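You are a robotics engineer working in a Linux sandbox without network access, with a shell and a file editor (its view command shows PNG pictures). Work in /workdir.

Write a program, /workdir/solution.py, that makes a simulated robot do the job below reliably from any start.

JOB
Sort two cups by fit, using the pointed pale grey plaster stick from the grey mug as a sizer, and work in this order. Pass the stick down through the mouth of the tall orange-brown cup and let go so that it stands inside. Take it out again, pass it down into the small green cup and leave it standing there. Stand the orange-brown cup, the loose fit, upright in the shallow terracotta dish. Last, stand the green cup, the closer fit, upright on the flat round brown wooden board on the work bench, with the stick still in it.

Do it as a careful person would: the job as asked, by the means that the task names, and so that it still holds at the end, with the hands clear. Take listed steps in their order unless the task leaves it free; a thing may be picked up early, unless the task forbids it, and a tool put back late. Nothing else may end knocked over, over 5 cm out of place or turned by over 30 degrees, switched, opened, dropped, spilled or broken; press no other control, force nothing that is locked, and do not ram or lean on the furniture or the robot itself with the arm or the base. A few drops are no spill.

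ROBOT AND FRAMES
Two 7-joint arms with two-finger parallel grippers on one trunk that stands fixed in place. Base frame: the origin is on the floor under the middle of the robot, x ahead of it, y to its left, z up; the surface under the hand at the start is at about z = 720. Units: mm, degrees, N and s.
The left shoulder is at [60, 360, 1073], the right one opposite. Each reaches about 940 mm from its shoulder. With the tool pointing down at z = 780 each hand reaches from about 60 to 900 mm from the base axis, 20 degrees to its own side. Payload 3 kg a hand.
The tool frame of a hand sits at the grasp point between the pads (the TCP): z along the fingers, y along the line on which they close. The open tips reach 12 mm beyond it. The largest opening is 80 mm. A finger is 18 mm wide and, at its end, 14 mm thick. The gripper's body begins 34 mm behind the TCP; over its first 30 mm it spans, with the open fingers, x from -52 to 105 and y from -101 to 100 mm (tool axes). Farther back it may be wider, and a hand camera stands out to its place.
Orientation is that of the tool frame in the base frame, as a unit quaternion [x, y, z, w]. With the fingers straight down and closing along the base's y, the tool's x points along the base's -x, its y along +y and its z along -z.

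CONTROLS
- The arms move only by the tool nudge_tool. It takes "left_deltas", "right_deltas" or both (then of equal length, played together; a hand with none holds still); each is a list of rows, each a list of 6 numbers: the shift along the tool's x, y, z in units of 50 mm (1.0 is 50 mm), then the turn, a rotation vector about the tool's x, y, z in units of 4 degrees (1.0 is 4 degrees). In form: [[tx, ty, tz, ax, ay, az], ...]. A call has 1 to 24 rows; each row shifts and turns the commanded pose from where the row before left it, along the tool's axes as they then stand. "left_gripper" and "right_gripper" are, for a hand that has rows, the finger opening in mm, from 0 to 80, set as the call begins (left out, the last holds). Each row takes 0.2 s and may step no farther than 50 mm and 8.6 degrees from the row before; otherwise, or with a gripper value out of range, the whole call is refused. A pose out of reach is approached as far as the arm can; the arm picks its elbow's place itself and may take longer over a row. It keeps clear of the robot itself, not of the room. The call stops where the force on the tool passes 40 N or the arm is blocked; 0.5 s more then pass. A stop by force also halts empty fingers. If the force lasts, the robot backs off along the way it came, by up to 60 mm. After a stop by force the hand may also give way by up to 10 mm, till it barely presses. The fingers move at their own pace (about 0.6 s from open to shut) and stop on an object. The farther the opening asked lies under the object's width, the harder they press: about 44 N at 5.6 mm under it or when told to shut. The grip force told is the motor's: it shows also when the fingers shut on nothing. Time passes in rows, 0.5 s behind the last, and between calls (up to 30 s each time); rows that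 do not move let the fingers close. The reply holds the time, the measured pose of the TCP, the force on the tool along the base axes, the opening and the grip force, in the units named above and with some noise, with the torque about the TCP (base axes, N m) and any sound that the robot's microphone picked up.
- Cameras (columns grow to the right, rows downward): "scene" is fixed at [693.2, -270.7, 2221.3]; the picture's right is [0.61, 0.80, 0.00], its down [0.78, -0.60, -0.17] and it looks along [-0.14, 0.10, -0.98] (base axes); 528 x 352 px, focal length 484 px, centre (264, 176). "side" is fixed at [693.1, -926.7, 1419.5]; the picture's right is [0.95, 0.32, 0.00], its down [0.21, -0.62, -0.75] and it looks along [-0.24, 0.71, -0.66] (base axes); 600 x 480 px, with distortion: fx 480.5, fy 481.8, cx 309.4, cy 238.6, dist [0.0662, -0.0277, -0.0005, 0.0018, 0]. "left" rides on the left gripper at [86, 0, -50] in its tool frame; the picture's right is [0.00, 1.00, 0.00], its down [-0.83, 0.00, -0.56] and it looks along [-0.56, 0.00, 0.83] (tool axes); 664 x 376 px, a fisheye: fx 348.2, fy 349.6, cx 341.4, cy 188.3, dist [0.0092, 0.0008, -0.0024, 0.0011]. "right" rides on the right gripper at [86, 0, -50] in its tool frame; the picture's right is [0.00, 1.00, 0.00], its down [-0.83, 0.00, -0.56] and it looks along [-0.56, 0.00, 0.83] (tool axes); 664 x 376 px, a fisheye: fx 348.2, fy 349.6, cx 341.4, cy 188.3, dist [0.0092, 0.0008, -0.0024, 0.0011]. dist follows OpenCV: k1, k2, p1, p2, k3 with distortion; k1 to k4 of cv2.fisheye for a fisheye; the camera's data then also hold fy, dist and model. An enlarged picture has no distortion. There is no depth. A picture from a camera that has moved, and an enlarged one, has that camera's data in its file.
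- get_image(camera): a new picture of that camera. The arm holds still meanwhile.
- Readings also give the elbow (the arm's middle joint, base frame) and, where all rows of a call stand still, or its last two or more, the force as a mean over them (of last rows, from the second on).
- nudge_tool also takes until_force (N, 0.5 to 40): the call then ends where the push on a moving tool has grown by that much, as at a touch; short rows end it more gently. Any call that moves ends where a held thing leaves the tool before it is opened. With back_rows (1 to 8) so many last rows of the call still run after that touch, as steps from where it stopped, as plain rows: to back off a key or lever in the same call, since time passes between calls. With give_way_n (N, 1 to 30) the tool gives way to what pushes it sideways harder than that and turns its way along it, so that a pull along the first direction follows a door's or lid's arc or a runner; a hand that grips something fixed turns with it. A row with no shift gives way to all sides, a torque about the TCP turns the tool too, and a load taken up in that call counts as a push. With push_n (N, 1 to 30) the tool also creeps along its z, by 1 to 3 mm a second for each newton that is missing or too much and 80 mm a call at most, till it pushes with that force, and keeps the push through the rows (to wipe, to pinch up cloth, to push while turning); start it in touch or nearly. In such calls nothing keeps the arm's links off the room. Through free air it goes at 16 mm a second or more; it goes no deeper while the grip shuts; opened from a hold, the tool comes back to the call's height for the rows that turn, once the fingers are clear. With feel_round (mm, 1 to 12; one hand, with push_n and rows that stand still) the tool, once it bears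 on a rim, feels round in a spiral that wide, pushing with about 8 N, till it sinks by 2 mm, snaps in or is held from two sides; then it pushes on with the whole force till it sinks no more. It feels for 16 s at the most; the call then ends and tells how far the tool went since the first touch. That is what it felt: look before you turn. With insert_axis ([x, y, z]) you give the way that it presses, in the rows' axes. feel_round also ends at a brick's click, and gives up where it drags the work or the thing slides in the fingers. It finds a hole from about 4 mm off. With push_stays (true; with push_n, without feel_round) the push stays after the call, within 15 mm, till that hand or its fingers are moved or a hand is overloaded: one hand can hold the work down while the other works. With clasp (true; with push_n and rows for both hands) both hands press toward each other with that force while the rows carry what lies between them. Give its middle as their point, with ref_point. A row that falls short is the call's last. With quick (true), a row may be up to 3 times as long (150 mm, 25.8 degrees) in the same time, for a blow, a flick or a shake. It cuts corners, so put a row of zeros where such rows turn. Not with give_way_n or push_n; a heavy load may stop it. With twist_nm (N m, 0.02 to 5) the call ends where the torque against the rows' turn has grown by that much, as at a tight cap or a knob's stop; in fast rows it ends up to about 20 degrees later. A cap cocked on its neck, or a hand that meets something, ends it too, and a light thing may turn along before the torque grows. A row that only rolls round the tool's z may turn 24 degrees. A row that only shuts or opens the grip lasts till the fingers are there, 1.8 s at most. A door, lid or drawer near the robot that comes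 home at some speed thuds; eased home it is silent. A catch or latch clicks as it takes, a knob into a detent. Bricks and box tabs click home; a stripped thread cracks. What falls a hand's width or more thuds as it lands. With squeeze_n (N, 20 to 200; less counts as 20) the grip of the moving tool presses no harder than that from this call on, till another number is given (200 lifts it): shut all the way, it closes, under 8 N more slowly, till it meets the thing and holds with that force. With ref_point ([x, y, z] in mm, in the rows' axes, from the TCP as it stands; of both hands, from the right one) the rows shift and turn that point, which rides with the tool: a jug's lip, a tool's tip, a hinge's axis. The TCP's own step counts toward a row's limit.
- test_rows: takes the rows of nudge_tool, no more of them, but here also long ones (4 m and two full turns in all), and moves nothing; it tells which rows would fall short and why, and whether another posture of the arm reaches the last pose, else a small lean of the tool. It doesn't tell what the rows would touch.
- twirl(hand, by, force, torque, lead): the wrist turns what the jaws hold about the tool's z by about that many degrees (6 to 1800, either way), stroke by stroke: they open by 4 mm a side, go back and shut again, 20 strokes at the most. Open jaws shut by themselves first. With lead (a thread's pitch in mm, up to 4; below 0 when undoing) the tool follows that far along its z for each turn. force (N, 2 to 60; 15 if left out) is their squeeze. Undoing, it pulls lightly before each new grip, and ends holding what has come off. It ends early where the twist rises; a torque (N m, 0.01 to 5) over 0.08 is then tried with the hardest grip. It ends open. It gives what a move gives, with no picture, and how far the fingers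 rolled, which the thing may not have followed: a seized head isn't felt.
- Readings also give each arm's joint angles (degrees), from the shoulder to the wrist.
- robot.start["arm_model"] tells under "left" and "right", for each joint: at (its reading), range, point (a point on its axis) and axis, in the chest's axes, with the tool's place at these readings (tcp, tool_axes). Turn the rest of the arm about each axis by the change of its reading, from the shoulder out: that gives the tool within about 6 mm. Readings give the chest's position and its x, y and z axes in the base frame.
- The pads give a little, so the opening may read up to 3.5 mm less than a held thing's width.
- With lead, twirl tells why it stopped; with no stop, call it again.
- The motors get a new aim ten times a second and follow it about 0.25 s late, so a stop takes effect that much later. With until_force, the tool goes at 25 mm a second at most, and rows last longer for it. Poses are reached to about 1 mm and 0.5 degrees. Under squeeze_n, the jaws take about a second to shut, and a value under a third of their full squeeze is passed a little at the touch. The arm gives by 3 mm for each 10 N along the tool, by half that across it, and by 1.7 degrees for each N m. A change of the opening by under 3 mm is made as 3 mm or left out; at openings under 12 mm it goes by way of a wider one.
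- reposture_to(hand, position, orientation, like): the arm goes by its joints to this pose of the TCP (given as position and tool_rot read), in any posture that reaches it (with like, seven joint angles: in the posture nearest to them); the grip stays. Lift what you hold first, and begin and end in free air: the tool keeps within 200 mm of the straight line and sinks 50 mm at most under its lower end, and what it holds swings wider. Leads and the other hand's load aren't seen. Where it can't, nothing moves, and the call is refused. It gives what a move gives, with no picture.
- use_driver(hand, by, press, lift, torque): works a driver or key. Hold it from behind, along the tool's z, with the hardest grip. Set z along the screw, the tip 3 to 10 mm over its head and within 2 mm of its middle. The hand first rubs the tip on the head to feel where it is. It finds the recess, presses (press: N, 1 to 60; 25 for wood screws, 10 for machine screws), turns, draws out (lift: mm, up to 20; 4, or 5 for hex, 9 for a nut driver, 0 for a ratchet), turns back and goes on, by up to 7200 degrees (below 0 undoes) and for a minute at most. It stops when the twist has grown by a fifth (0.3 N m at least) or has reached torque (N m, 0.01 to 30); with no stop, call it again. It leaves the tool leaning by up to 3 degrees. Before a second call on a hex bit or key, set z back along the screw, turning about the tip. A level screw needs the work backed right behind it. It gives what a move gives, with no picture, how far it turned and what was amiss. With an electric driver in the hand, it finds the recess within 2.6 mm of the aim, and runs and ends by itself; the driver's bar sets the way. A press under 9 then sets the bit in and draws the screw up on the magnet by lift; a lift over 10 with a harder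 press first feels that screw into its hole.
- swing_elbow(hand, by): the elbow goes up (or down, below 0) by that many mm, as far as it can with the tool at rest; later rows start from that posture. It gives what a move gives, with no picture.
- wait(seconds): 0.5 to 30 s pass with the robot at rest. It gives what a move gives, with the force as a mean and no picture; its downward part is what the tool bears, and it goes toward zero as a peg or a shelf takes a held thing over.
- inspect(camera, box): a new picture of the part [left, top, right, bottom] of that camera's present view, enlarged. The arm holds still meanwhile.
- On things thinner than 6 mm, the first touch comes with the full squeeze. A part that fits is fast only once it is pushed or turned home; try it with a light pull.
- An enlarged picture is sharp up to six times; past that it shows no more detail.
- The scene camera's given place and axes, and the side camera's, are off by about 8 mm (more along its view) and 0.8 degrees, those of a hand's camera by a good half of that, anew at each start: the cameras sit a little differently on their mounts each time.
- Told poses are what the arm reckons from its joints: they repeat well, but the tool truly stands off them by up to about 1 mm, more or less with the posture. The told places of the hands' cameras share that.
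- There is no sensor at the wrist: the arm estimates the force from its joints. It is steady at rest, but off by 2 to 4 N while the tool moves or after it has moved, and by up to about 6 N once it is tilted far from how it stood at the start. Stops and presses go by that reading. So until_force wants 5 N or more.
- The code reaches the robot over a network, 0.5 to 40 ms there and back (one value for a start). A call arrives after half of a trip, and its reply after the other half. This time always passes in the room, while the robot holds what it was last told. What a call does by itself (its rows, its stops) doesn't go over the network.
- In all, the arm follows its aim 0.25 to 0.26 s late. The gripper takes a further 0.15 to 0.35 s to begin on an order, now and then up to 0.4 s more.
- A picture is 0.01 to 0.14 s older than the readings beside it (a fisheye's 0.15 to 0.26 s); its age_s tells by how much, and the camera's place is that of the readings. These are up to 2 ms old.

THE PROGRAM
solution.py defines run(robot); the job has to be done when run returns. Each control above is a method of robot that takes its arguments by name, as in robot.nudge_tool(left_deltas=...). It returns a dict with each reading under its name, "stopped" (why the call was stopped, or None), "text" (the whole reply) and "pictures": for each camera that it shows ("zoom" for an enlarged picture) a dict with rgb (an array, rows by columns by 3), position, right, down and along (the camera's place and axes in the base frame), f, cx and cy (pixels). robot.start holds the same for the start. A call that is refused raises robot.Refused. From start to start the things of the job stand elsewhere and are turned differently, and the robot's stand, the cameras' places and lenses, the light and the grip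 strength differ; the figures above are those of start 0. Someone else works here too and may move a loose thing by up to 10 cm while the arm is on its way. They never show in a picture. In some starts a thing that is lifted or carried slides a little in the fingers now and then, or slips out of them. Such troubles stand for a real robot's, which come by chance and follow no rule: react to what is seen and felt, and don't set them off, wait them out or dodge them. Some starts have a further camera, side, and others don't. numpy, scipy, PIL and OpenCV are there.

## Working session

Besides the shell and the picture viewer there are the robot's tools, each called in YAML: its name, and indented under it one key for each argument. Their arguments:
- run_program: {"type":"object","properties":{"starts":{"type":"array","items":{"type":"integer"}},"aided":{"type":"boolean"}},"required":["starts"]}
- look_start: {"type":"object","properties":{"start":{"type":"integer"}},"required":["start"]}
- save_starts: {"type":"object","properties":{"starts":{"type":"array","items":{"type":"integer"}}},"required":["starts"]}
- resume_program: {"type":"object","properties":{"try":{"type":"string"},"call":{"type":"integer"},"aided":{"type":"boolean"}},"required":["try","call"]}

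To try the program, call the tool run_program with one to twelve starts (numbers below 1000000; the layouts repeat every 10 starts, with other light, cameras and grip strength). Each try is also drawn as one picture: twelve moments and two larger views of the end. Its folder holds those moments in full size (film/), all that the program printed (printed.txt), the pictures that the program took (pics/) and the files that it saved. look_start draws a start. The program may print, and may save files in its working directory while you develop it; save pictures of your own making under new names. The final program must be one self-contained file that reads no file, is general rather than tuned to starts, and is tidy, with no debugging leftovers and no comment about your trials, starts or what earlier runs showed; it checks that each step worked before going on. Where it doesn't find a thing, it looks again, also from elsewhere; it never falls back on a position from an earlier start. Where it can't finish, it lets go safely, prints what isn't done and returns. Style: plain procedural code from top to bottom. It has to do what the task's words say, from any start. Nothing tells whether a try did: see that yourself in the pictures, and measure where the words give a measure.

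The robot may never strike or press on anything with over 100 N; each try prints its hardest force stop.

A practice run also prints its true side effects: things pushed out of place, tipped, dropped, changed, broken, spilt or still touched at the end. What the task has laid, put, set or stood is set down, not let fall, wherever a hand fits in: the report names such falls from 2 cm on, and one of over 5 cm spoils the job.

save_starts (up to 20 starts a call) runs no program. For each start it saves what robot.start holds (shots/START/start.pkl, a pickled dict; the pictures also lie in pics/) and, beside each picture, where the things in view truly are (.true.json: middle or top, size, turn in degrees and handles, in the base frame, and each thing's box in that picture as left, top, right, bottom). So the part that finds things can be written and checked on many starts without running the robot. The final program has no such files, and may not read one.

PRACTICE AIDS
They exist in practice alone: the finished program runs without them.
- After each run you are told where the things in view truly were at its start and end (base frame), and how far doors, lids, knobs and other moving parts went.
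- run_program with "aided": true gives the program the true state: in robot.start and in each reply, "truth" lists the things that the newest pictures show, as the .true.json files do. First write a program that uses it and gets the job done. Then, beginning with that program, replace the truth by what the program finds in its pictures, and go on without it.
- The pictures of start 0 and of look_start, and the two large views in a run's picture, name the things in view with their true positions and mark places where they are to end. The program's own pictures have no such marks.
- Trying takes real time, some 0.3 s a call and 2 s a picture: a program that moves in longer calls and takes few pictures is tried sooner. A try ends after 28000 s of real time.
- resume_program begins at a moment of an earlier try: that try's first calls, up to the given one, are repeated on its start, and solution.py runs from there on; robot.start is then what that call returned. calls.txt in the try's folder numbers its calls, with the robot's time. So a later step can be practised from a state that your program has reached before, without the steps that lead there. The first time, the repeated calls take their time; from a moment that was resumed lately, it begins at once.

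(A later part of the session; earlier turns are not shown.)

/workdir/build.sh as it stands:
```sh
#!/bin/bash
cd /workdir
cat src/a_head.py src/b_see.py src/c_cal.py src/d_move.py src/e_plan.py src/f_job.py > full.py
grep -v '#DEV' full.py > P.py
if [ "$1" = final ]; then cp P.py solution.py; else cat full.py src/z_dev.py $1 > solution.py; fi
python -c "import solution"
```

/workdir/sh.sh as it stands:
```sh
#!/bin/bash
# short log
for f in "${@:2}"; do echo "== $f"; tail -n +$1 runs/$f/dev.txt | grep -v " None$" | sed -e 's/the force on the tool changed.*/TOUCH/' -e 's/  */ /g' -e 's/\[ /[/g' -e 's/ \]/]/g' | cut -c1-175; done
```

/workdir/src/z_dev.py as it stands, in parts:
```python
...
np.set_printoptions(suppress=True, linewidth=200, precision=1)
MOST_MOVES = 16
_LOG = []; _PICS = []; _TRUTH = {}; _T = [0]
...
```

View /workdir/runs/031_start105/film.png

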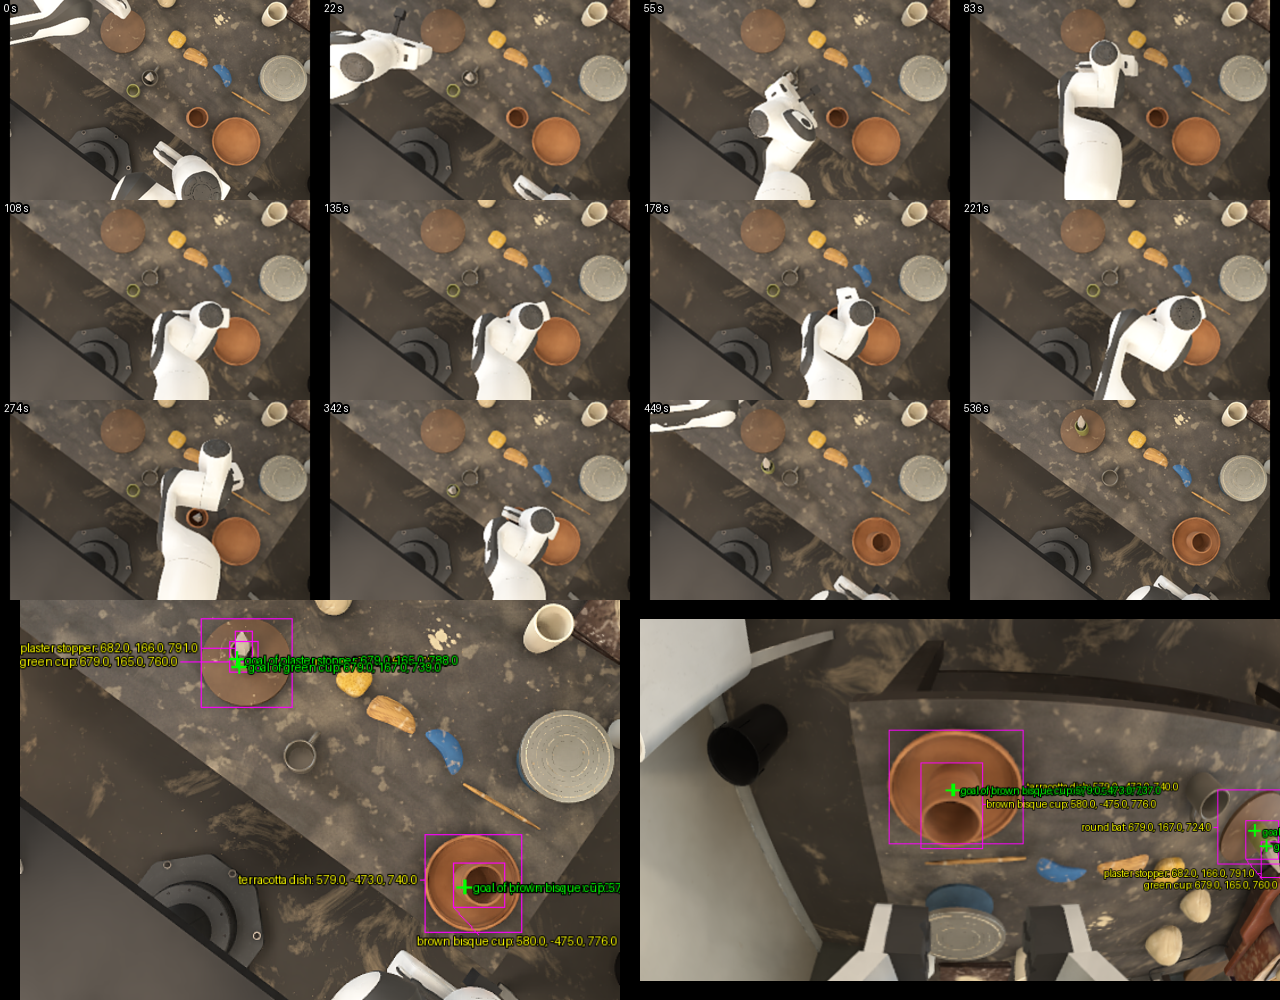

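```bash
cd /workdir && cp solution.py sol_031.py && ls runs/031_start105 runs/031_start105/film; ls runs/031_start105/pics | wc -l; ls runs/031_start105/pics | head -20; cat runs/031_start105/printed.txt; grep -v "nudge_tool$\|wait$\|get_image$\|test_rows$" runs/031_start105/calls.txt | head
```

```text
runs/031_start105:
calls.txt
film
film.png
pics
printed.txt
solution.py

runs/031_start105/film:
00_0s.png
01_22s.png
02_55s.png
03_83s.png
04_108s.png
05_135s.png
06_178s.png
07_221s.png
08_274s.png
09_342s.png
10_449s.png
11_536s.png
146
000_left.json
000_left.png
000_right.json
000_right.png
000_scene.json
000_scene.png
000_side.json
000_side.png
006_left.json
006_left.png
009_left.json
009_left.png
014_left.json
014_left.png
020_left.json
020_left.png
026_left.json
026_left.png
032_right.json
032_right.png
Done: the brown cup stands in the dish, the green cup with the stick on the board.
```

```bash
cd /workdir && cat > sheet.py <<'EOF'
import sys,glob,cv2,numpy as np,os
run=sys.argv[1]; lo=int(sys.argv[2]); hi=int(sys.argv[3]) if len(sys.argv)>3 else 9999
T={int(l.split()[0]):l.split()[1] for l in open(f'runs/{run}/calls.txt') if l.split()[0].isdigit()}
ims=[]
for f in sorted(glob.glob(f'runs/{run}/pics/*.png')):
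    b=os.path.basename(f); n=int(b.split('_')[0])
    if lo<=n<=hi and ('left' in b or 'right' in b):
        im=cv2.imread(f)[20:330,150:530]; im=cv2.resize(im,(190,155),interpolation=cv2.INTER_AREA)
        cv2.putText(im,f"{n} {T.get(n,'')}s",(2,12),0,0.42,(0,255,255),1); ims.append(im)
C=8
while len(ims)%C: ims.append(ims[0]*0)
cv2.imwrite('view/a.png',np.vstack([np.hstack(ims[i:i+C]) for i in range(0,len(ims),C)]))
EOF
python sheet.py 031_start105 55
```

```text
(no output)
```

View /workdir/view/a.png

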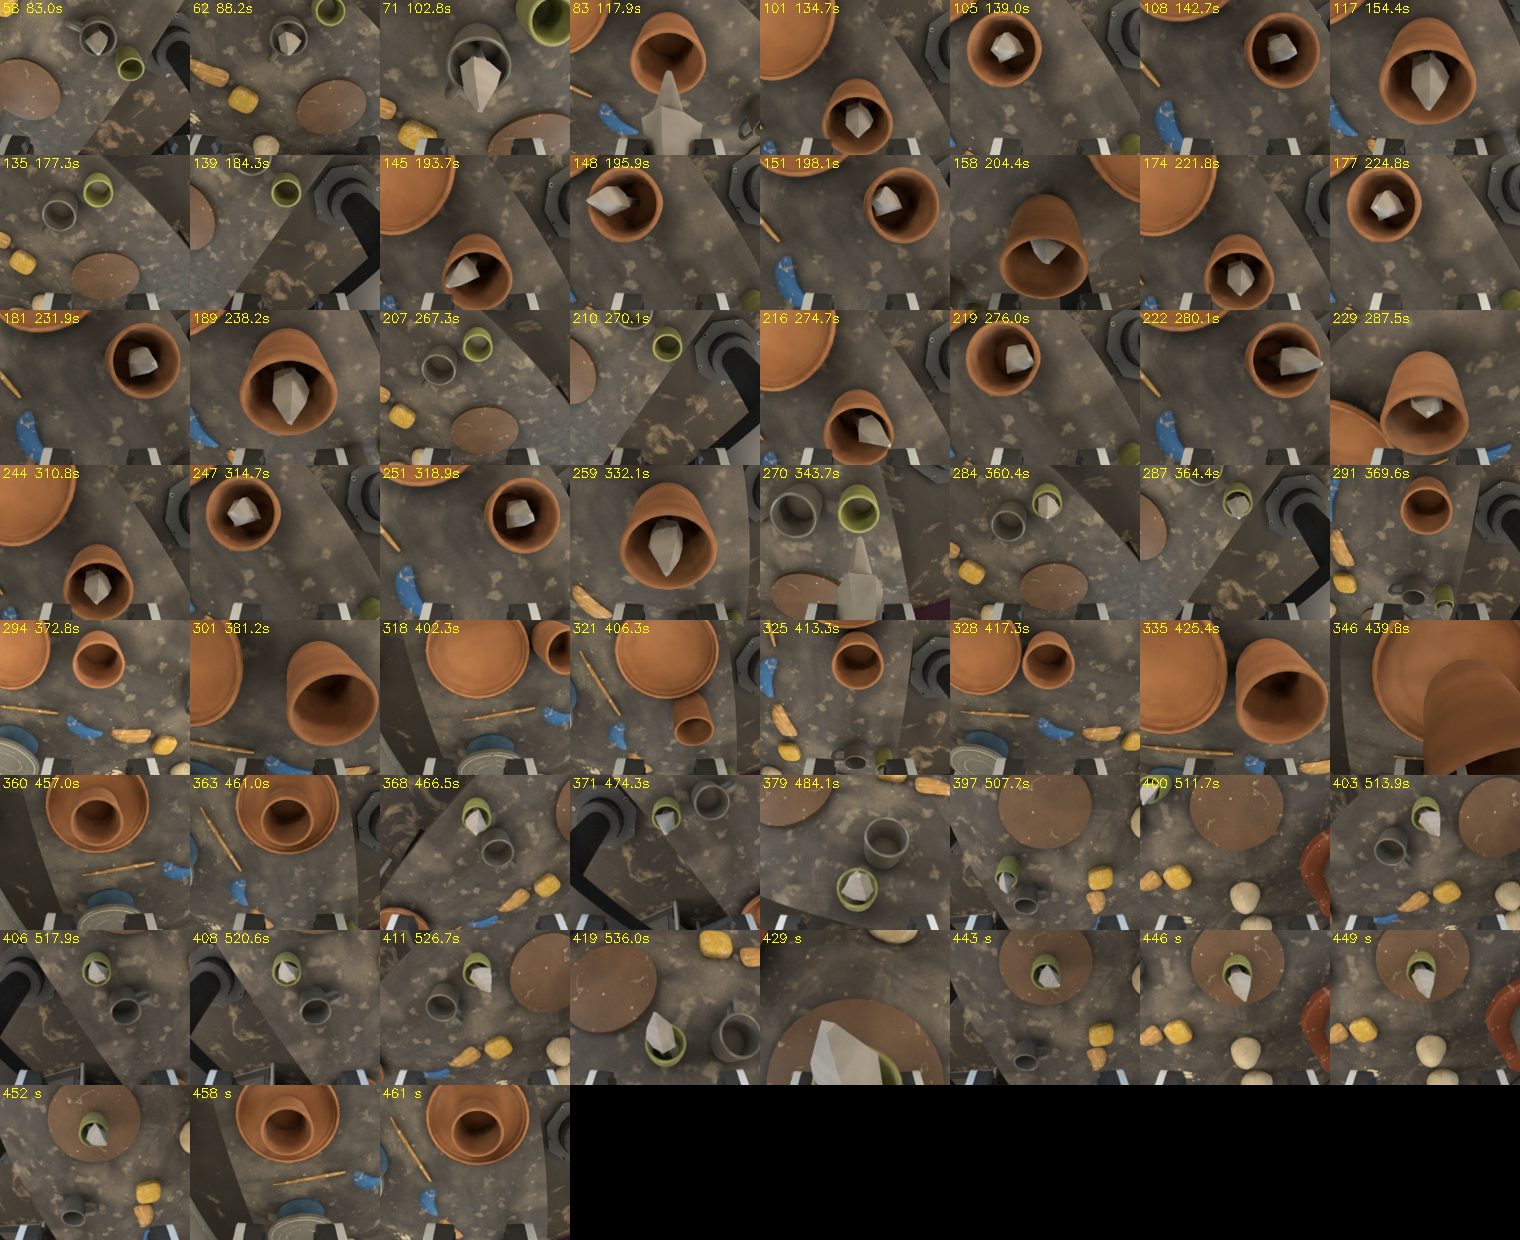

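```bash
cd /workdir && sed -i 's/^MOST_MOVES = 16/MOST_MOVES = 30/' src/z_dev.py && ./build.sh && df -h . | tail -1
```

```text
/dev/vda        252G  4.4G   77G   6% /
```

run_program:
  starts: [105,61,62,63,64,65,66,67,68,69,70,71]
  aided: true

```text
start 105: the program ran to its end; ended at 371 s after 285 calls; force stops 0; side effects: none; picture: runs/032_start105/film.png
truly, at the start (base frame, mm): plaster stopper middle [580.0, -50.0, 782.0], turned -90.0 degrees; brown bisque cup middle [561.0, -291.0, 769.0], turned 41.0 degrees; green cup middle [500.0, -26.0, 751.0], turned -94.0 degrees; terracotta dish middle [579.0, -472.0, 740.0], turned 97.0 degrees; round bat middle [679.0, 167.0, 724.0], turned 120.0 degrees; water pail middle [829.0, 358.0, 907.0], turned -90.0 degrees; grey mug middle [599.0, -50.0, 749.0], turned 0.0 degrees; throwing sponge middle [780.0, -40.0, 732.0]; small porcelain lump middle [900.0, 101.0, 750.0]
truly, at the end (base frame, mm): plaster stopper middle [673.0, 172.0, 792.0], turned -98.0 degrees; brown bisque cup middle [579.0, -472.0, 776.0], turned 35.0 degrees; green cup middle [679.0, 167.0, 760.0], turned -99.0 degrees; terracotta dish middle [579.0, -472.0, 740.0], turned 97.0 degrees; round bat middle [679.0, 167.0, 724.0], turned 120.0 degrees
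truly, parts that move: wheel speed knob turns from 0 (shut) to 200 (open) degrees: 0 at the start, 0 to 0 on the way, 0 at the end; wheel direction switch turns from 14 (shut) to -14 (open) degrees: 14 at the start, 14 to 14 on the way, 14 at the end; wheel power switch turns from 14 (shut) to -14 (open) degrees: 14 at the start, 14 to 14 on the way, 14 at the end; banding wheel head turns from 0 (shut) to 360 (open) degrees: -0 at the start, -0 to -0 on the way, -0 at the end; mister trigger turns from 0 (shut) to 20 (open) degrees: -0 at the start, -0 to -0 on the way, -0 at the end
Done: the brown cup stands in the dish, the green cup with the stick on the board.

start 61: the program ran to its end; ended at 298 s after 220 calls; force stops 0; side effects: none; picture: runs/032_start61/film.png
truly, at the start (base frame, mm): plaster stopper middle [580.0, -50.0, 782.0], turned -90.0 degrees; brown bisque cup middle [513.0, -188.0, 769.0], turned -178.0 degrees; green cup middle [596.0, 62.0, 751.0], turned -171.0 degrees; terracotta dish middle [557.0, -526.0, 740.0], turned -126.0 degrees; round bat middle [657.0, 201.0, 724.0], turned -89.0 degrees; grey mug middle [599.0, -50.0, 749.0], turned 0.0 degrees; throwing sponge middle [780.0, -40.0, 732.0]; wooden modeling stick middle [745.0, -440.0, 724.0], turned -85.0 degrees
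truly, at the end (base frame, mm): plaster stopper middle [654.0, 207.0, 792.0], turned -89.0 degrees; brown bisque cup middle [557.0, -528.0, 776.0], turned -176.0 degrees; green cup middle [656.0, 200.0, 760.0], turned -166.0 degrees; terracotta dish middle [557.0, -526.0, 740.0], turned -126.0 degrees; round bat middle [657.0, 201.0, 724.0], turned -89.0 degrees
truly, parts that move: wheel speed knob turns from 0 (shut) to 200 (open) degrees: 0 at the start, 0 to 0 on the way, 0 at the end; wheel direction switch turns from 14 (shut) to -14 (open) degrees: 14 at the start, 14 to 14 on the way, 14 at the end; wheel power switch turns from 14 (shut) to -14 (open) degrees: 14 at the start, 14 to 14 on the way, 14 at the end; banding wheel head turns from 0 (shut) to 360 (open) degrees: -0 at the start, -0 to -0 on the way, -0 at the end; mister trigger turns from 0 (shut) to 20 (open) degrees: -0 at the start, -0 to -0 on the way, -0 at the end
Done: the brown cup stands in the dish, the green cup with the stick on the board.

start 62: the program ran to its end; ended at 421 s after 359 calls; force stops 0; side effects: round bat was pushed out of place; picture: runs/032_start62/film.png
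truly, at the start (base frame, mm): plaster stopper middle [630.0, -100.0, 782.0], turned -90.0 degrees; brown bisque cup middle [572.0, -296.0, 769.0], turned -82.0 degrees; green cup middle [642.0, -17.0, 751.0], turned 141.0 degrees; terracotta dish middle [632.0, -578.0, 740.0], turned 8.0 degrees; round bat middle [607.0, 241.0, 724.0], turned -33.0 degrees; grey mug middle [649.0, -100.0, 749.0], turned 0.0 degrees
truly, at the end (base frame, mm): plaster stopper middle [565.0, 474.0, 792.0], turned -46.0 degrees; brown bisque cup middle [632.0, -579.0, 776.0], turned -79.0 degrees; green cup middle [570.0, 469.0, 760.0], turned -171.0 degrees; terracotta dish middle [632.0, -578.0, 740.0], turned 8.0 degrees; round bat middle [571.0, 470.0, 724.0], turned -42.0 degrees
truly, parts that move: wheel speed knob turns from 0 (shut) to 200 (open) degrees: 0 at the start, 0 to 0 on the way, 0 at the end; wheel direction switch turns from 14 (shut) to -14 (open) degrees: 14 at the start, 14 to 14 on the way, 14 at the end; wheel power switch turns from 14 (shut) to -14 (open) degrees: 14 at the start, 14 to 14 on the way, 14 at the end; banding wheel head turns from 0 (shut) to 360 (open) degrees: -0 at the start, -0 to -0 on the way, -0 at the end; mister trigger turns from 0 (shut) to 20 (open) degrees: -0 at the start, -0 to -0 on the way, -0 at the end
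Done: the brown cup stands in the dish, the green cup with the stick on the board.

start 63: the program ran to its end; ended at 295 s after 220 calls; force stops 0; side effects: none; picture: runs/032_start63/film.png
truly, at the start (base frame, mm): plaster stopper middle [580.0, -50.0, 782.0], turned -90.0 degrees; brown bisque cup middle [592.0, -197.0, 769.0], turned -83.0 degrees; green cup middle [480.0, 46.0, 751.0], turned 80.0 degrees; terracotta dish middle [562.0, -465.0, 740.0], turned 155.0 degrees; round bat middle [635.0, 306.0, 724.0], turned 83.0 degrees; water pail middle [828.0, 358.0, 907.0], turned -90.0 degrees; wheel speed knob middle [822.0, 565.0, 836.0], turned to 0.0 degrees (shut 0.0, open 200.0); small porcelain lump middle [900.0, 101.0, 750.0]; grey mug middle [599.0, -50.0, 749.0], turned 0.0 degrees
truly, at the end (base frame, mm): plaster stopper middle [627.0, 307.0, 792.0], turned -102.0 degrees; brown bisque cup middle [562.0, -466.0, 776.0], turned -80.0 degrees; green cup middle [633.0, 306.0, 760.0], turned 71.0 degrees; terracotta dish middle [562.0, -465.0, 740.0], turned 155.0 degrees; round bat middle [635.0, 306.0, 724.0], turned 83.0 degrees
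truly, parts that move: wheel speed knob turns from 0 (shut) to 200 (open) degrees: 0 at the start, 0 to 0 on the way, 0 at the end; wheel direction switch turns from 14 (shut) to -14 (open) degrees: 14 at the start, 14 to 14 on the way, 14 at the end; wheel power switch turns from 14 (shut) to -14 (open) degrees: 14 at the start, 14 to 14 on the way, 14 at the end; banding wheel head turns from 0 (shut) to 360 (open) degrees: -0 at the start, -0 to -0 on the way, -0 at the end; mister trigger turns from 0 (shut) to 20 (open) degrees: -0 at the start, -0 to -0 on the way, -0 at the end
Done: the brown cup stands in the dish, the green cup with the stick on the board.

start 64: the program ran to its end; ended at 293 s after 220 calls; force stops 0; side effects: none; picture: runs/032_start64/film.png
truly, at the start (base frame, mm): plaster stopper middle [630.0, -50.0, 782.0], turned -90.0 degrees; brown bisque cup middle [576.0, -262.0, 769.0], turned 127.0 degrees; green cup middle [666.0, 32.0, 751.0], turned -10.0 degrees; terracotta dish middle [635.0, -521.0, 740.0], turned -33.0 degrees; round bat middle [648.0, 338.0, 724.0], turned 48.0 degrees; grey mug middle [649.0, -50.0, 749.0], turned 0.0 degrees; water pail middle [878.0, 358.0, 907.0], turned -90.0 degrees; throwing sponge middle [830.0, -40.0, 732.0]; small porcelain lump middle [950.0, 101.0, 750.0]
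truly, at the end (base frame, mm): plaster stopper middle [640.0, 338.0, 792.0], turned -69.0 degrees; brown bisque cup middle [636.0, -523.0, 776.0], turned 131.0 degrees; green cup middle [646.0, 336.0, 760.0], turned 6.0 degrees; terracotta dish middle [635.0, -521.0, 740.0], turned -33.0 degrees; round bat middle [648.0, 338.0, 724.0], turned 48.0 degrees
truly, parts that move: wheel speed knob turns from 0 (shut) to 200 (open) degrees: 0 at the start, 0 to 0 on the way, 0 at the end; wheel direction switch turns from 14 (shut) to -14 (open) degrees: 14 at the start, 14 to 14 on the way, 14 at the end; wheel power switch turns from 14 (shut) to -14 (open) degrees: 14 at the start, 14 to 14 on the way, 14 at the end; banding wheel head turns from 0 (shut) to 360 (open) degrees: -0 at the start, -0 to -0 on the way, -0 at the end; mister trigger turns from 0 (shut) to 20 (open) degrees: -0 at the start, -0 to -0 on the way, -0 at the end
Done: the brown cup stands in the dish, the green cup with the stick on the board.

start 65: the program ran to its end; ended at 394 s after 298 calls; force stops 0; side effects: none; picture: runs/032_start65/film.png
truly, at the start (base frame, mm): plaster stopper middle [580.0, -50.0, 782.0], turned -90.0 degrees; brown bisque cup middle [561.0, -291.0, 769.0], turned 41.0 degrees; green cup middle [500.0, -26.0, 751.0], turned -94.0 degrees; terracotta dish middle [579.0, -472.0, 740.0], turned 97.0 degrees; round bat middle [679.0, 167.0, 724.0], turned 120.0 degrees; water pail middle [828.0, 358.0, 907.0], turned -90.0 degrees; grey mug middle [599.0, -50.0, 749.0], turned 0.0 degrees; throwing sponge middle [780.0, -40.0, 732.0]; small porcelain lump middle [900.0, 101.0, 750.0]
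truly, at the end (base frame, mm): plaster stopper middle [681.0, 168.0, 791.0], turned -31.0 degrees; brown bisque cup middle [578.0, -474.0, 776.0], turned 43.0 degrees; green cup middle [678.0, 167.0, 760.0], turned -101.0 degrees; terracotta dish middle [579.0, -472.0, 740.0], turned 97.0 degrees; round bat middle [679.0, 167.0, 724.0], turned 120.0 degrees
truly, parts that move: wheel speed knob turns from 0 (shut) to 200 (open) degrees: 0 at the start, 0 to 0 on the way, 0 at the end; wheel direction switch turns from 14 (shut) to -14 (open) degrees: 14 at the start, 14 to 14 on the way, 14 at the end; wheel power switch turns from 14 (shut) to -14 (open) degrees: 14 at the start, 14 to 14 on the way, 14 at the end; banding wheel head turns from 0 (shut) to 360 (open) degrees: -0 at the start, -0 to -0 on the way, -0 at the end; mister trigger turns from 0 (shut) to 20 (open) degrees: -0 at the start, -0 to -0 on the way, -0 at the end
Done: the brown cup stands in the dish, the green cup with the stick on the board.

start 66: the program ran to its end; ended at 340 s after 268 calls; force stops 0; side effects: none; picture: runs/032_start66/film.png
truly, at the start (base frame, mm): plaster stopper middle [580.0, -50.0, 782.0], turned -90.0 degrees; brown bisque cup middle [624.0, -203.0, 769.0], turned -77.0 degrees; green cup middle [699.0, -4.0, 751.0], turned 140.0 degrees; terracotta dish middle [601.0, -487.0, 740.0], turned -3.0 degrees; round bat middle [612.0, 304.0, 724.0], turned -30.0 degrees; grey mug middle [599.0, -50.0, 749.0], turned 0.0 degrees; water pail middle [828.0, 358.0, 907.0], turned -90.0 degrees
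truly, at the end (base frame, mm): plaster stopper middle [609.0, 308.0, 792.0], turned -82.0 degrees; brown bisque cup middle [602.0, -488.0, 776.0], turned -74.0 degrees; green cup middle [611.0, 302.0, 760.0], turned 142.0 degrees; terracotta dish middle [601.0, -487.0, 740.0], turned -3.0 degrees; round bat middle [612.0, 304.0, 724.0], turned -30.0 degrees
truly, parts that move: wheel speed knob turns from 0 (shut) to 200 (open) degrees: 0 at the start, 0 to 0 on the way, 0 at the end; wheel direction switch turns from 14 (shut) to -14 (open) degrees: 14 at the start, 14 to 14 on the way, 14 at the end; wheel power switch turns from 14 (shut) to -14 (open) degrees: 14 at the start, 14 to 14 on the way, 14 at the end; banding wheel head turns from 0 (shut) to 360 (open) degrees: -0 at the start, -0 to -0 on the way, -0 at the end; mister trigger turns from 0 (shut) to 20 (open) degrees: -0 at the start, -0 to -0 on the way, -0 at the end
Done: the brown cup stands in the dish, the green cup with the stick on the board.

start 67: the program ran to its end; ended at 242 s after 175 calls; force stops 0; side effects: plaster stopper on the floor; picture: runs/032_start67/film.png
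truly, at the start (base frame, mm): plaster stopper middle [580.0, 0.0, 782.0], turned -90.0 degrees; brown bisque cup middle [505.0, -209.0, 769.0], turned -31.0 degrees; green cup middle [612.0, 132.0, 751.0], turned -48.0 degrees; terracotta dish middle [554.0, -420.0, 740.0], turned -42.0 degrees; round bat middle [624.0, 337.0, 724.0], turned 74.0 degrees; water pail middle [829.0, 408.0, 907.0], turned -90.0 degrees; grey mug middle [599.0, 0.0, 749.0], turned 0.0 degrees; rubber kidney rib middle [779.0, -232.0, 723.0], turned -110.0 degrees; wooden modeling stick middle [745.0, -390.0, 724.0], turned -85.0 degrees; banding wheel head middle [880.0, -420.0, 796.0], turned to -0.0 degrees (shut 0.0, open 360.0); wooden rib middle [773.0, -99.0, 723.0], turned -78.0 degrees; throwing sponge middle [780.0, 10.0, 732.0]
truly, at the end (base frame, mm): plaster stopper middle [363.0, 130.0, 15.0], turned -114.0 degrees; brown bisque cup middle [505.0, -209.0, 769.0], turned -31.0 degrees; green cup middle [612.0, 133.0, 751.0], turned -50.0 degrees; terracotta dish middle [554.0, -420.0, 740.0], turned -42.0 degrees; round bat middle [624.0, 337.0, 724.0], turned 74.0 degrees
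truly, parts that move: banding wheel head turns from 0 (shut) to 360 (open) degrees: -0 at the start, -0 to -0 on the way, -0 at the end; wheel speed knob turns from 0 (shut) to 200 (open) degrees: 0 at the start, 0 to 0 on the way, 0 at the end; wheel direction switch turns from 14 (shut) to -14 (open) degrees: 14 at the start, 14 to 14 on the way, 14 at the end; wheel power switch turns from 14 (shut) to -14 (open) degrees: 14 at the start, 14 to 14 on the way, 14 at the end; mister trigger turns from 0 (shut) to 20 (open) degrees: -0 at the start, -0 to -0 on the way, -0 at the end
Not done: standing the green cup on the board.

start 68: the program ran to its end; ended at 375 s after 298 calls; force stops 0; side effects: none; picture: runs/032_start68/film.png
truly, at the start (base frame, mm): plaster stopper middle [580.0, -50.0, 782.0], turned -90.0 degrees; brown bisque cup middle [640.0, -188.0, 769.0], turned 57.0 degrees; green cup middle [688.0, 85.0, 751.0], turned 108.0 degrees; terracotta dish middle [572.0, -425.0, 740.0], turned 8.0 degrees; round bat middle [576.0, 473.0, 724.0], turned -1.0 degrees; grey mug middle [599.0, -50.0, 749.0], turned 0.0 degrees; water pail middle [828.0, 358.0, 907.0], turned -90.0 degrees
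truly, at the end (base frame, mm): plaster stopper middle [569.0, 471.0, 792.0], turned -63.0 degrees; brown bisque cup middle [572.0, -427.0, 776.0], turned 53.0 degrees; green cup middle [576.0, 472.0, 760.0], turned 124.0 degrees; terracotta dish middle [572.0, -425.0, 740.0], turned 8.0 degrees; round bat middle [576.0, 473.0, 724.0], turned -1.0 degrees
truly, parts that move: wheel speed knob turns from 0 (shut) to 200 (open) degrees: 0 at the start, 0 to 0 on the way, 0 at the end; wheel direction switch turns from 14 (shut) to -14 (open) degrees: 14 at the start, 14 to 14 on the way, 14 at the end; wheel power switch turns from 14 (shut) to -14 (open) degrees: 14 at the start, 14 to 14 on the way, 14 at the end; banding wheel head turns from 0 (shut) to 360 (open) degrees: -0 at the start, -0 to -0 on the way, -0 at the end; mister trigger turns from 0 (shut) to 20 (open) degrees: -0 at the start, -0 to -0 on the way, -0 at the end
Done: the brown cup stands in the dish, the green cup with the stick on the board.

start 69: the program ran to its end; ended at 295 s after 220 calls; force stops 0; side effects: none; picture: runs/032_start69/film.png
truly, at the start (base frame, mm): plaster stopper middle [630.0, -50.0, 782.0], turned -90.0 degrees; brown bisque cup middle [568.0, -162.0, 769.0], turned 133.0 degrees; green cup middle [558.0, 42.0, 751.0], turned 61.0 degrees; terracotta dish middle [604.0, -347.0, 740.0], turned -167.0 degrees; round bat middle [708.0, 380.0, 724.0], turned -75.0 degrees; water pail middle [879.0, 358.0, 907.0], turned -90.0 degrees
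truly, at the end (base frame, mm): plaster stopper middle [714.0, 382.0, 792.0], turned -98.0 degrees; brown bisque cup middle [605.0, -347.0, 776.0], turned 133.0 degrees; green cup middle [708.0, 379.0, 760.0], turned 55.0 degrees; terracotta dish middle [604.0, -347.0, 740.0], turned -167.0 degrees; round bat middle [708.0, 380.0, 724.0], turned -75.0 degrees
truly, parts that move: wheel speed knob turns from 0 (shut) to 200 (open) degrees: 0 at the start, 0 to 0 on the way, 0 at the end; wheel direction switch turns from 14 (shut) to -14 (open) degrees: 14 at the start, 14 to 14 on the way, 14 at the end; wheel power switch turns from 14 (shut) to -14 (open) degrees: 14 at the start, 14 to 14 on the way, 14 at the end; banding wheel head turns from 0 (shut) to 360 (open) degrees: -0 at the start, -0 to -0 on the way, -0 at the end
Done: the brown cup stands in the dish, the green cup with the stick on the board.

start 70: the program ran to its end; ended at 389 s after 309 calls; force stops 0; side effects: round bat was pushed out of place; picture: runs/032_start70/film.png
truly, at the start (base frame, mm): plaster stopper middle [530.0, -100.0, 782.0], turned -90.0 degrees; brown bisque cup middle [483.0, -214.0, 769.0], turned -173.0 degrees; green cup middle [431.0, -9.0, 751.0], turned -175.0 degrees; terracotta dish middle [563.0, -469.0, 740.0], turned 7.0 degrees; round bat middle [573.0, 216.0, 724.0], turned 97.0 degrees; water pail middle [778.0, 308.0, 907.0], turned -90.0 degrees; small porcelain lump middle [850.0, 51.0, 750.0]; grey mug middle [549.0, -100.0, 749.0], turned 0.0 degrees; throwing sponge middle [730.0, -90.0, 732.0]; wheel speed knob middle [772.0, 515.0, 836.0], turned to 0.0 degrees (shut 0.0, open 200.0); rubber kidney rib middle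 [729.0, -332.0, 723.0], turned -110.0 degrees
truly, at the end (base frame, mm): plaster stopper middle [525.0, 5.0, 783.0], turned -20.0 degrees; brown bisque cup middle [563.0, -470.0, 776.0], turned -172.0 degrees; green cup middle [524.0, 7.0, 751.0], turned -138.0 degrees; terracotta dish middle [563.0, -469.0, 740.0], turned 7.0 degrees; round bat middle [688.0, 411.0, 724.0], turned 102.0 degrees
truly, parts that move: wheel speed knob turns from 0 (shut) to 200 (open) degrees: 0 at the start, 0 to 0 on the way, 0 at the end; wheel direction switch turns from 14 (shut) to -14 (open) degrees: 14 at the start, 14 to 14 on the way, 14 at the end; wheel power switch turns from 14 (shut) to -14 (open) degrees: 14 at the start, 14 to 14 on the way, 14 at the end; banding wheel head turns from 0 (shut) to 360 (open) degrees: -0 at the start, -0 to -0 on the way, -0 at the end; mister trigger turns from 0 (shut) to 20 (open) degrees: -0 at the start, -0 to -0 on the way, -0 at the end; wheel head turns from 0 (shut) to 360 (open) degrees: -0 at the start, -0 to -0 on the way, -0 at the end
Not done: standing the green cup on the board.

start 71: the program ran to its end; ended at 302 s after 220 calls; force stops 0; side effects: none; picture: runs/032_start71/film.png
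truly, at the start (base frame, mm): plaster stopper middle [580.0, -50.0, 782.0], turned -90.0 degrees; brown bisque cup middle [513.0, -188.0, 769.0], turned -178.0 degrees; green cup middle [596.0, 62.0, 751.0], turned -171.0 degrees; terracotta dish middle [557.0, -526.0, 740.0], turned -126.0 degrees; round bat middle [657.0, 201.0, 724.0], turned -89.0 degrees; water pail middle [829.0, 358.0, 907.0], turned -90.0 degrees; grey mug middle [599.0, -50.0, 749.0], turned 0.0 degrees
truly, at the end (base frame, mm): plaster stopper middle [648.0, 199.0, 792.0], turned -93.0 degrees; brown bisque cup middle [556.0, -528.0, 776.0], turned -176.0 degrees; green cup middle [655.0, 200.0, 760.0], turned -171.0 degrees; terracotta dish middle [557.0, -526.0, 740.0], turned -126.0 degrees; round bat middle [657.0, 201.0, 724.0], turned -89.0 degrees
truly, parts that move: wheel speed knob turns from 0 (shut) to 200 (open) degrees: 0 at the start, 0 to 0 on the way, 0 at the end; wheel direction switch turns from 14 (shut) to -14 (open) degrees: 14 at the start, 14 to 14 on the way, 14 at the end; wheel power switch turns from 14 (shut) to -14 (open) degrees: 14 at the start, 14 to 14 on the way, 14 at the end; banding wheel head turns from 0 (shut) to 360 (open) degrees: -0 at the start, -0 to -0 on the way, -0 at the end; mister trigger turns from 0 (shut) to 20 (open) degrees: -0 at the start, -0 to -0 on the way, -0 at the end
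Done: the brown cup stands in the dish, the green cup with the stick on the board.
```

```bash
cd /workdir && for s in 62 70; do ./sh.sh 34 032_start$s | cut -c1-185; done; ./sh.sh 11 032_start67 | cut -c1-185
```

```text
== 032_start62
210s c161 locate #18 brown cup [572.1 -297.2 720.] 0.68 err [0.1 -1.2 0.] 
210s c163 plan brown cup dish right (90, (0, -36, 0), 0, 28, 7, 0.0, 0) [579.6 -332.5 810. 12. 0.]
219s c168 confirm #19 brown cup [571.7 -296.8 720.] 0.64 err [-0.3 -0.8 0.] 
224s c172 take brown cup True (90, (0, -36, 0), 0, 28, 7, 0.0, 0) [579.2 -332.1 810. 12. 0.] right [579.4 -332.7 809.7 12.1 0.] w 27.3 0.1 F [0.4, -0.9, 1.9] 
226s c173 shut brown cup right [579.3 -332.6 810. 12.1 0.] w 7.1 31.5 F [-0.6, -0.1, 2.7] 
232s c178 confirm #20 dish [630.5 -579.3 720.] 0.54 err [-1.5 -1.3 0.] 
238s c182 lower [639.1 -614.5 817.2 13.9 0.] right [639.4 -614.7 817.6 13.9 -0.1] w 7.1 32.0 F [-0.9, -0.5, 1.0] TOUCH
252s c194 locate #21 brown cup [630.9 -580.2 727.] 0.56 err [-1.1 -1.2 0.] 
261s c200 locate #22 green cup [642.8 -18.6 720.] 0.55 err [0.8 -1.6 0.] 
261s c202 plan green cup board right (48, (0, 0, -3), -56, 68, 49, 0, 0) [641. -16.8 769.7 135.4 -56.]
268s c207 confirm #23 green cup [642.9 -18.3 720.] 0.58 err [0.9 -1.3 0.] 
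275s c211 take green cup True (48, (0, 0, -3), -56, 68, 49, 0, 0) [641.2 -16.6 769.7 135.4 -56.] right [641.2 -16.5 769.4 135.4 -55.8] w 68.2 0.0 F [-1.5, 0.7, 1.4] 
277s c212 shut green cup right [641.1 -16.4 769.4 135.5 -56.] w 48.7 32.2 F [-1.5, 0.3, 1.4] 
283s c217 confirm #24 board [591.9 354.2 720.] 0.36 err [-0.1 -1.8 0.5] 
288s c226 confirm #25 board [570.3 468.2 720.] 0.42 err [-0.7 -1.8 0.5] 
296s c253 lower [613. 67.7 769.4 192.6 -56.] right [613.4 68. 795.6 192.4 -56.2] w 47.4 32.0 F [0.3, 2.9, -0.6] TOUCH
302s c260 lower [626.4 72.1 769.4 162.2 -56.] right [626.1 72.5 795.3 162.5 -56.3] w 47.4 32.1 F [-1.6, 2.0, 1.5] TOUCH
308s c267 lower [614.3 70.6 769.4 132.6 -56.] right [614.1 70.3 794.7 132.6 -55.9] w 47.4 31.8 F [-1.2, 0.7, 0.9] TOUCH
314s c274 lower [595.3 62.5 769.4 163.1 -56.] right [594.3 62.8 794.3 163. -56.2] w 47.4 31.4 F [-0.8, 1.3, 3.8] TOUCH
334s c289 locate #26 board [570.9 470.4 720.] 0.64 err [-0.1 0.4 0.5] 
344s c295 locate #27 green cup [597.9 62.1 720.] 0.56 err [0.9 0.1 0.] 
349s c300 locate #28 stick [602.1 58.6 726.8] lean 11@136 0.62 err [0.5 -1. -1.2] tilt 10
349s c306 plan green cup board left (48, (0, 0, -3), -56, 68, 49, 0, 0) [595.5 61.4 769.7 -164. -56.]
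361s c311 confirm #29 green cup [597.3 61.5 720.] 0.47 err [0.3 -0.5 0.] 
367s c315 take green cup True (48, (0, 0, -3), -56, 68, 49, 0, 0) [595. 60.8 769.7 -164. -56.] left [594.7 60.9 769.5 -163.7 -56.2] w 67.9 0.0 F [-2.0, 0.0, 2.1] 
369s c316 shut green cup left [594.9 61. 769.9 -163.7 -56.3] w 48.0 32.4 F [-2.0, -0.2, 2.0] 
377s c325 confirm #30 board [570. 469.1 720.] 0.56 err [-1. -0.9 0.5] 
382s c329 lower [567.7 468.2 778.9 -152.8 -56.3] left [567.9 468.6 779.3 -152.7 -56.] w 48.0 32.0 F [-2.7, 0.3, 1.4] TOUCH
398s c341 locate #31 green cup [570.6 470. 729.] 0.55 err [0.6 1. 0.] 
404s c347 locate #32 stick [573.6 458.9 736.1] lean 15@120 0.65 err [1.2 -2.4 -1.9] tilt 10
416s c355 locate #33 brown cup [631. -580.1 727.] 0.56 err [-1. -1.1 0.] 
Done: the brown cup stands in the dish, the green cup with the stick on the board.
== 032_start70
203s c150 lower [575.2 -501. 816.3 22.8 -0.1] right [575.8 -501.8 816.7 23. 0.] w 4.8 24.6 F [-1.0, -1.2, -1.6] TOUCH
217s c162 locate #19 brown cup [562.4 -469.3 727.] 0.52 err [-0.6 0.7 0.] 
228s c170 locate #20 green cup [431.1 -8.9 720.] 0.55 err [0.1 0.1 0.] 
228s c172 plan green cup board left (48, (0, 0, -3), -56, 68, 49, 0, 0) [428.7 -9.3 769.7 -169.8 -56.]
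236s c177 confirm #21 green cup [431.5 -9. 720.] 0.59 err [0.5 -0. 0.] 
243s c181 take green cup True (48, (0, 0, -3), -56, 68, 49, 0, 0) [429. -9.5 769.7 -169.8 -56.] left [428.8 -9.7 769.7 -170.3 -56.] w 68.0 0.0 F [0.9, -0.7, 0.3] 
244s c182 shut green cup left [428.8 -9.7 769.7 -170.3 -56.] w 48.8 26.6 F [1.0, -0.4, 0.0] 
251s c187 confirm #22 board [632.5 312.3 720.] 0.48 err [0.5 -0.7 0.5] 
255s c192 confirm #23 board [622.7 371.5 720.] 0.15 err [-65.3 -39.5 0.5] 
258s c195 confirm #24 board [622.1 391.4 720.] 0.13 err [-65.9 -19.6 0.5] 
267s c202 lower [501.2 43.8 769.7 -170.4 -56.] left [500.5 43.4 794.4 -170.6 -55.9] w 47.7 26.2 F [1.0, -0.5, -0.6] TOUCH
272s c209 lower [497.2 56.2 769.7 -199.7 -56.] left [498. 55.5 794. -199.8 -56.] w 47.7 26.0 F [2.4, -0.2, -1.5] TOUCH
278s c216 lower [518.5 12.3 769.7 -192. -56.] left [518.5 12.1 793.8 -191.8 -56.] w 47.7 25.2 F [1.1, -0.6, -1.2] TOUCH
286s c228 lower [519.4 4.1 769.7 -122.5 -56.] left [518.9 3.5 793.2 -122.6 -56.4] w 47.7 25.6 F [1.1, 0.3, -1.0] TOUCH
302s c241 locate #25 board [688. 411. 720.] 0.43 err [0. 0. 0.5] 
308s c247 locate #26 board [659.2 434.2 720.] 0.14 err [-28.8 23.2 0.5] 
326s c261 hunt #27 board [687.7 411.1 720.] 0.42 err [-0.3 0.1 0.5] 
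338s c269 locate #28 board [658.9 434.6 720.] 0.17 err [-29.1 23.6 0.5] 
356s c283 hunt #29 board [687.8 410.9 720.] 0.42 err [-0.2 -0.1 0.5] 
367s c291 locate #30 board [659.1 434.5 720.] 0.14 err [-28.9 23.5 0.5] 
384s c305 hunt #31 board [687.6 410.8 720.] 0.42 err [-0.4 -0.2 0.5] 
Stopped: the board cannot be made out.
Not done: standing the green cup on the board.
== 032_start67
73s c53 plan stick brown cup right (89, (0, 0, 0), 0, 38, 26, 0, 0) [580.4 -0.1 815. 39.7 0.]
81s c58 confirm #7 stick [580.5 0.4 726.] 0.61 err [0.5 0.4 0.] 
86s c62 take stick True (89, (0, 0, 0), 0, 38, 26, 0, 0) [580.5 0.4 815. 39.7 0.] right [579.5 0.1 814.9 39.6 0.1] w 38.4 0.0 F [-2.2, 2.5, 1.0] 
88s c63 shut stick right [579.6 0.1 814.9 39.6 0.1] w 25.8 26.5 F [-2.4, 2.2, 0.7] 
94s c68 held 0.58 #8 stick [504.3 -211.3 835.3] lean 2@40 0.57 err [-0.2 -1.1 0.3] 
94s c68 confirm #9 brown cup [505.3 -209. 720.] 0.65 err [0.3 -0. 0.] 
103s c72 lower [504.5 -209.6 815.9 43.7 0.1] right [504.8 -209.3 815.9 43.8 0.1] w 25.8 26.1 F [-0.8, 0.5, 0.3] TOUCH
118s c89 peer #10 stick [505. -210.1 727.] 0.82 err [-0. -0.1 0.] 
118s c91 plan stick green cup right (89, (0, 0, 0), 0, 29, 26, 1, 0) [505.3 -209. 816. 63.7 0.]
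126s c97 confirm #11 brown cup [505.2 -208.9 720.] 0.66 err [0.2 0.1 0.] 
131s c101 take stick True (89, (0, 0, 0), 0, 29, 26, 1, 0) [504.8 -210.1 816. 63.7 0.] right [504.4 -210.2 816.5 63.8 -0.1] w 30.0 0.0 F [-3.9, 2.3, 1.1] 
132s c102 shut stick right [504.1 -210.6 816.5 63.8 -0.1] w 25.8 25.9 F [-2.8, 3.3, 0.8] 
138s c105 carry failed right [590.5 64. 924.6 66.1 -0.2] w 0.0 20.5 F [-2.3, 1.3, 0.3] the held thing left the tool; the commanded p
151s c117 locate #12 green cup [612.1 133.2 720.] 0.67 err [0.1 0.2 0.] 
157s c123 locate #13 stick [474.3 57.4 721.8] lean 26@-117 0.31 err [100.3 -94.3 757.3] tilt 78
179s c139 hunt #14 stick [440.8 -670. 723.] lean 45@-52 0.23 err [102.6 -831.2 747.3] tilt 78
203s c155 hunt #15 stick [924.7 -436.9 723.8] lean 66@-161 0.28 err [513.5 -583.9 731.6] tilt 78
230s c171 hunt #16 stick [468.7 -694.7 722.7] lean 40@-20 0.26 err [139.8 -837.1 750.4] tilt 78
Stopped: the stick is nowhere to be seen.
Not done: standing the stick in the green cup.
Not done: standing the brown cup in the dish.
Not done: standing the green cup on the board.
```

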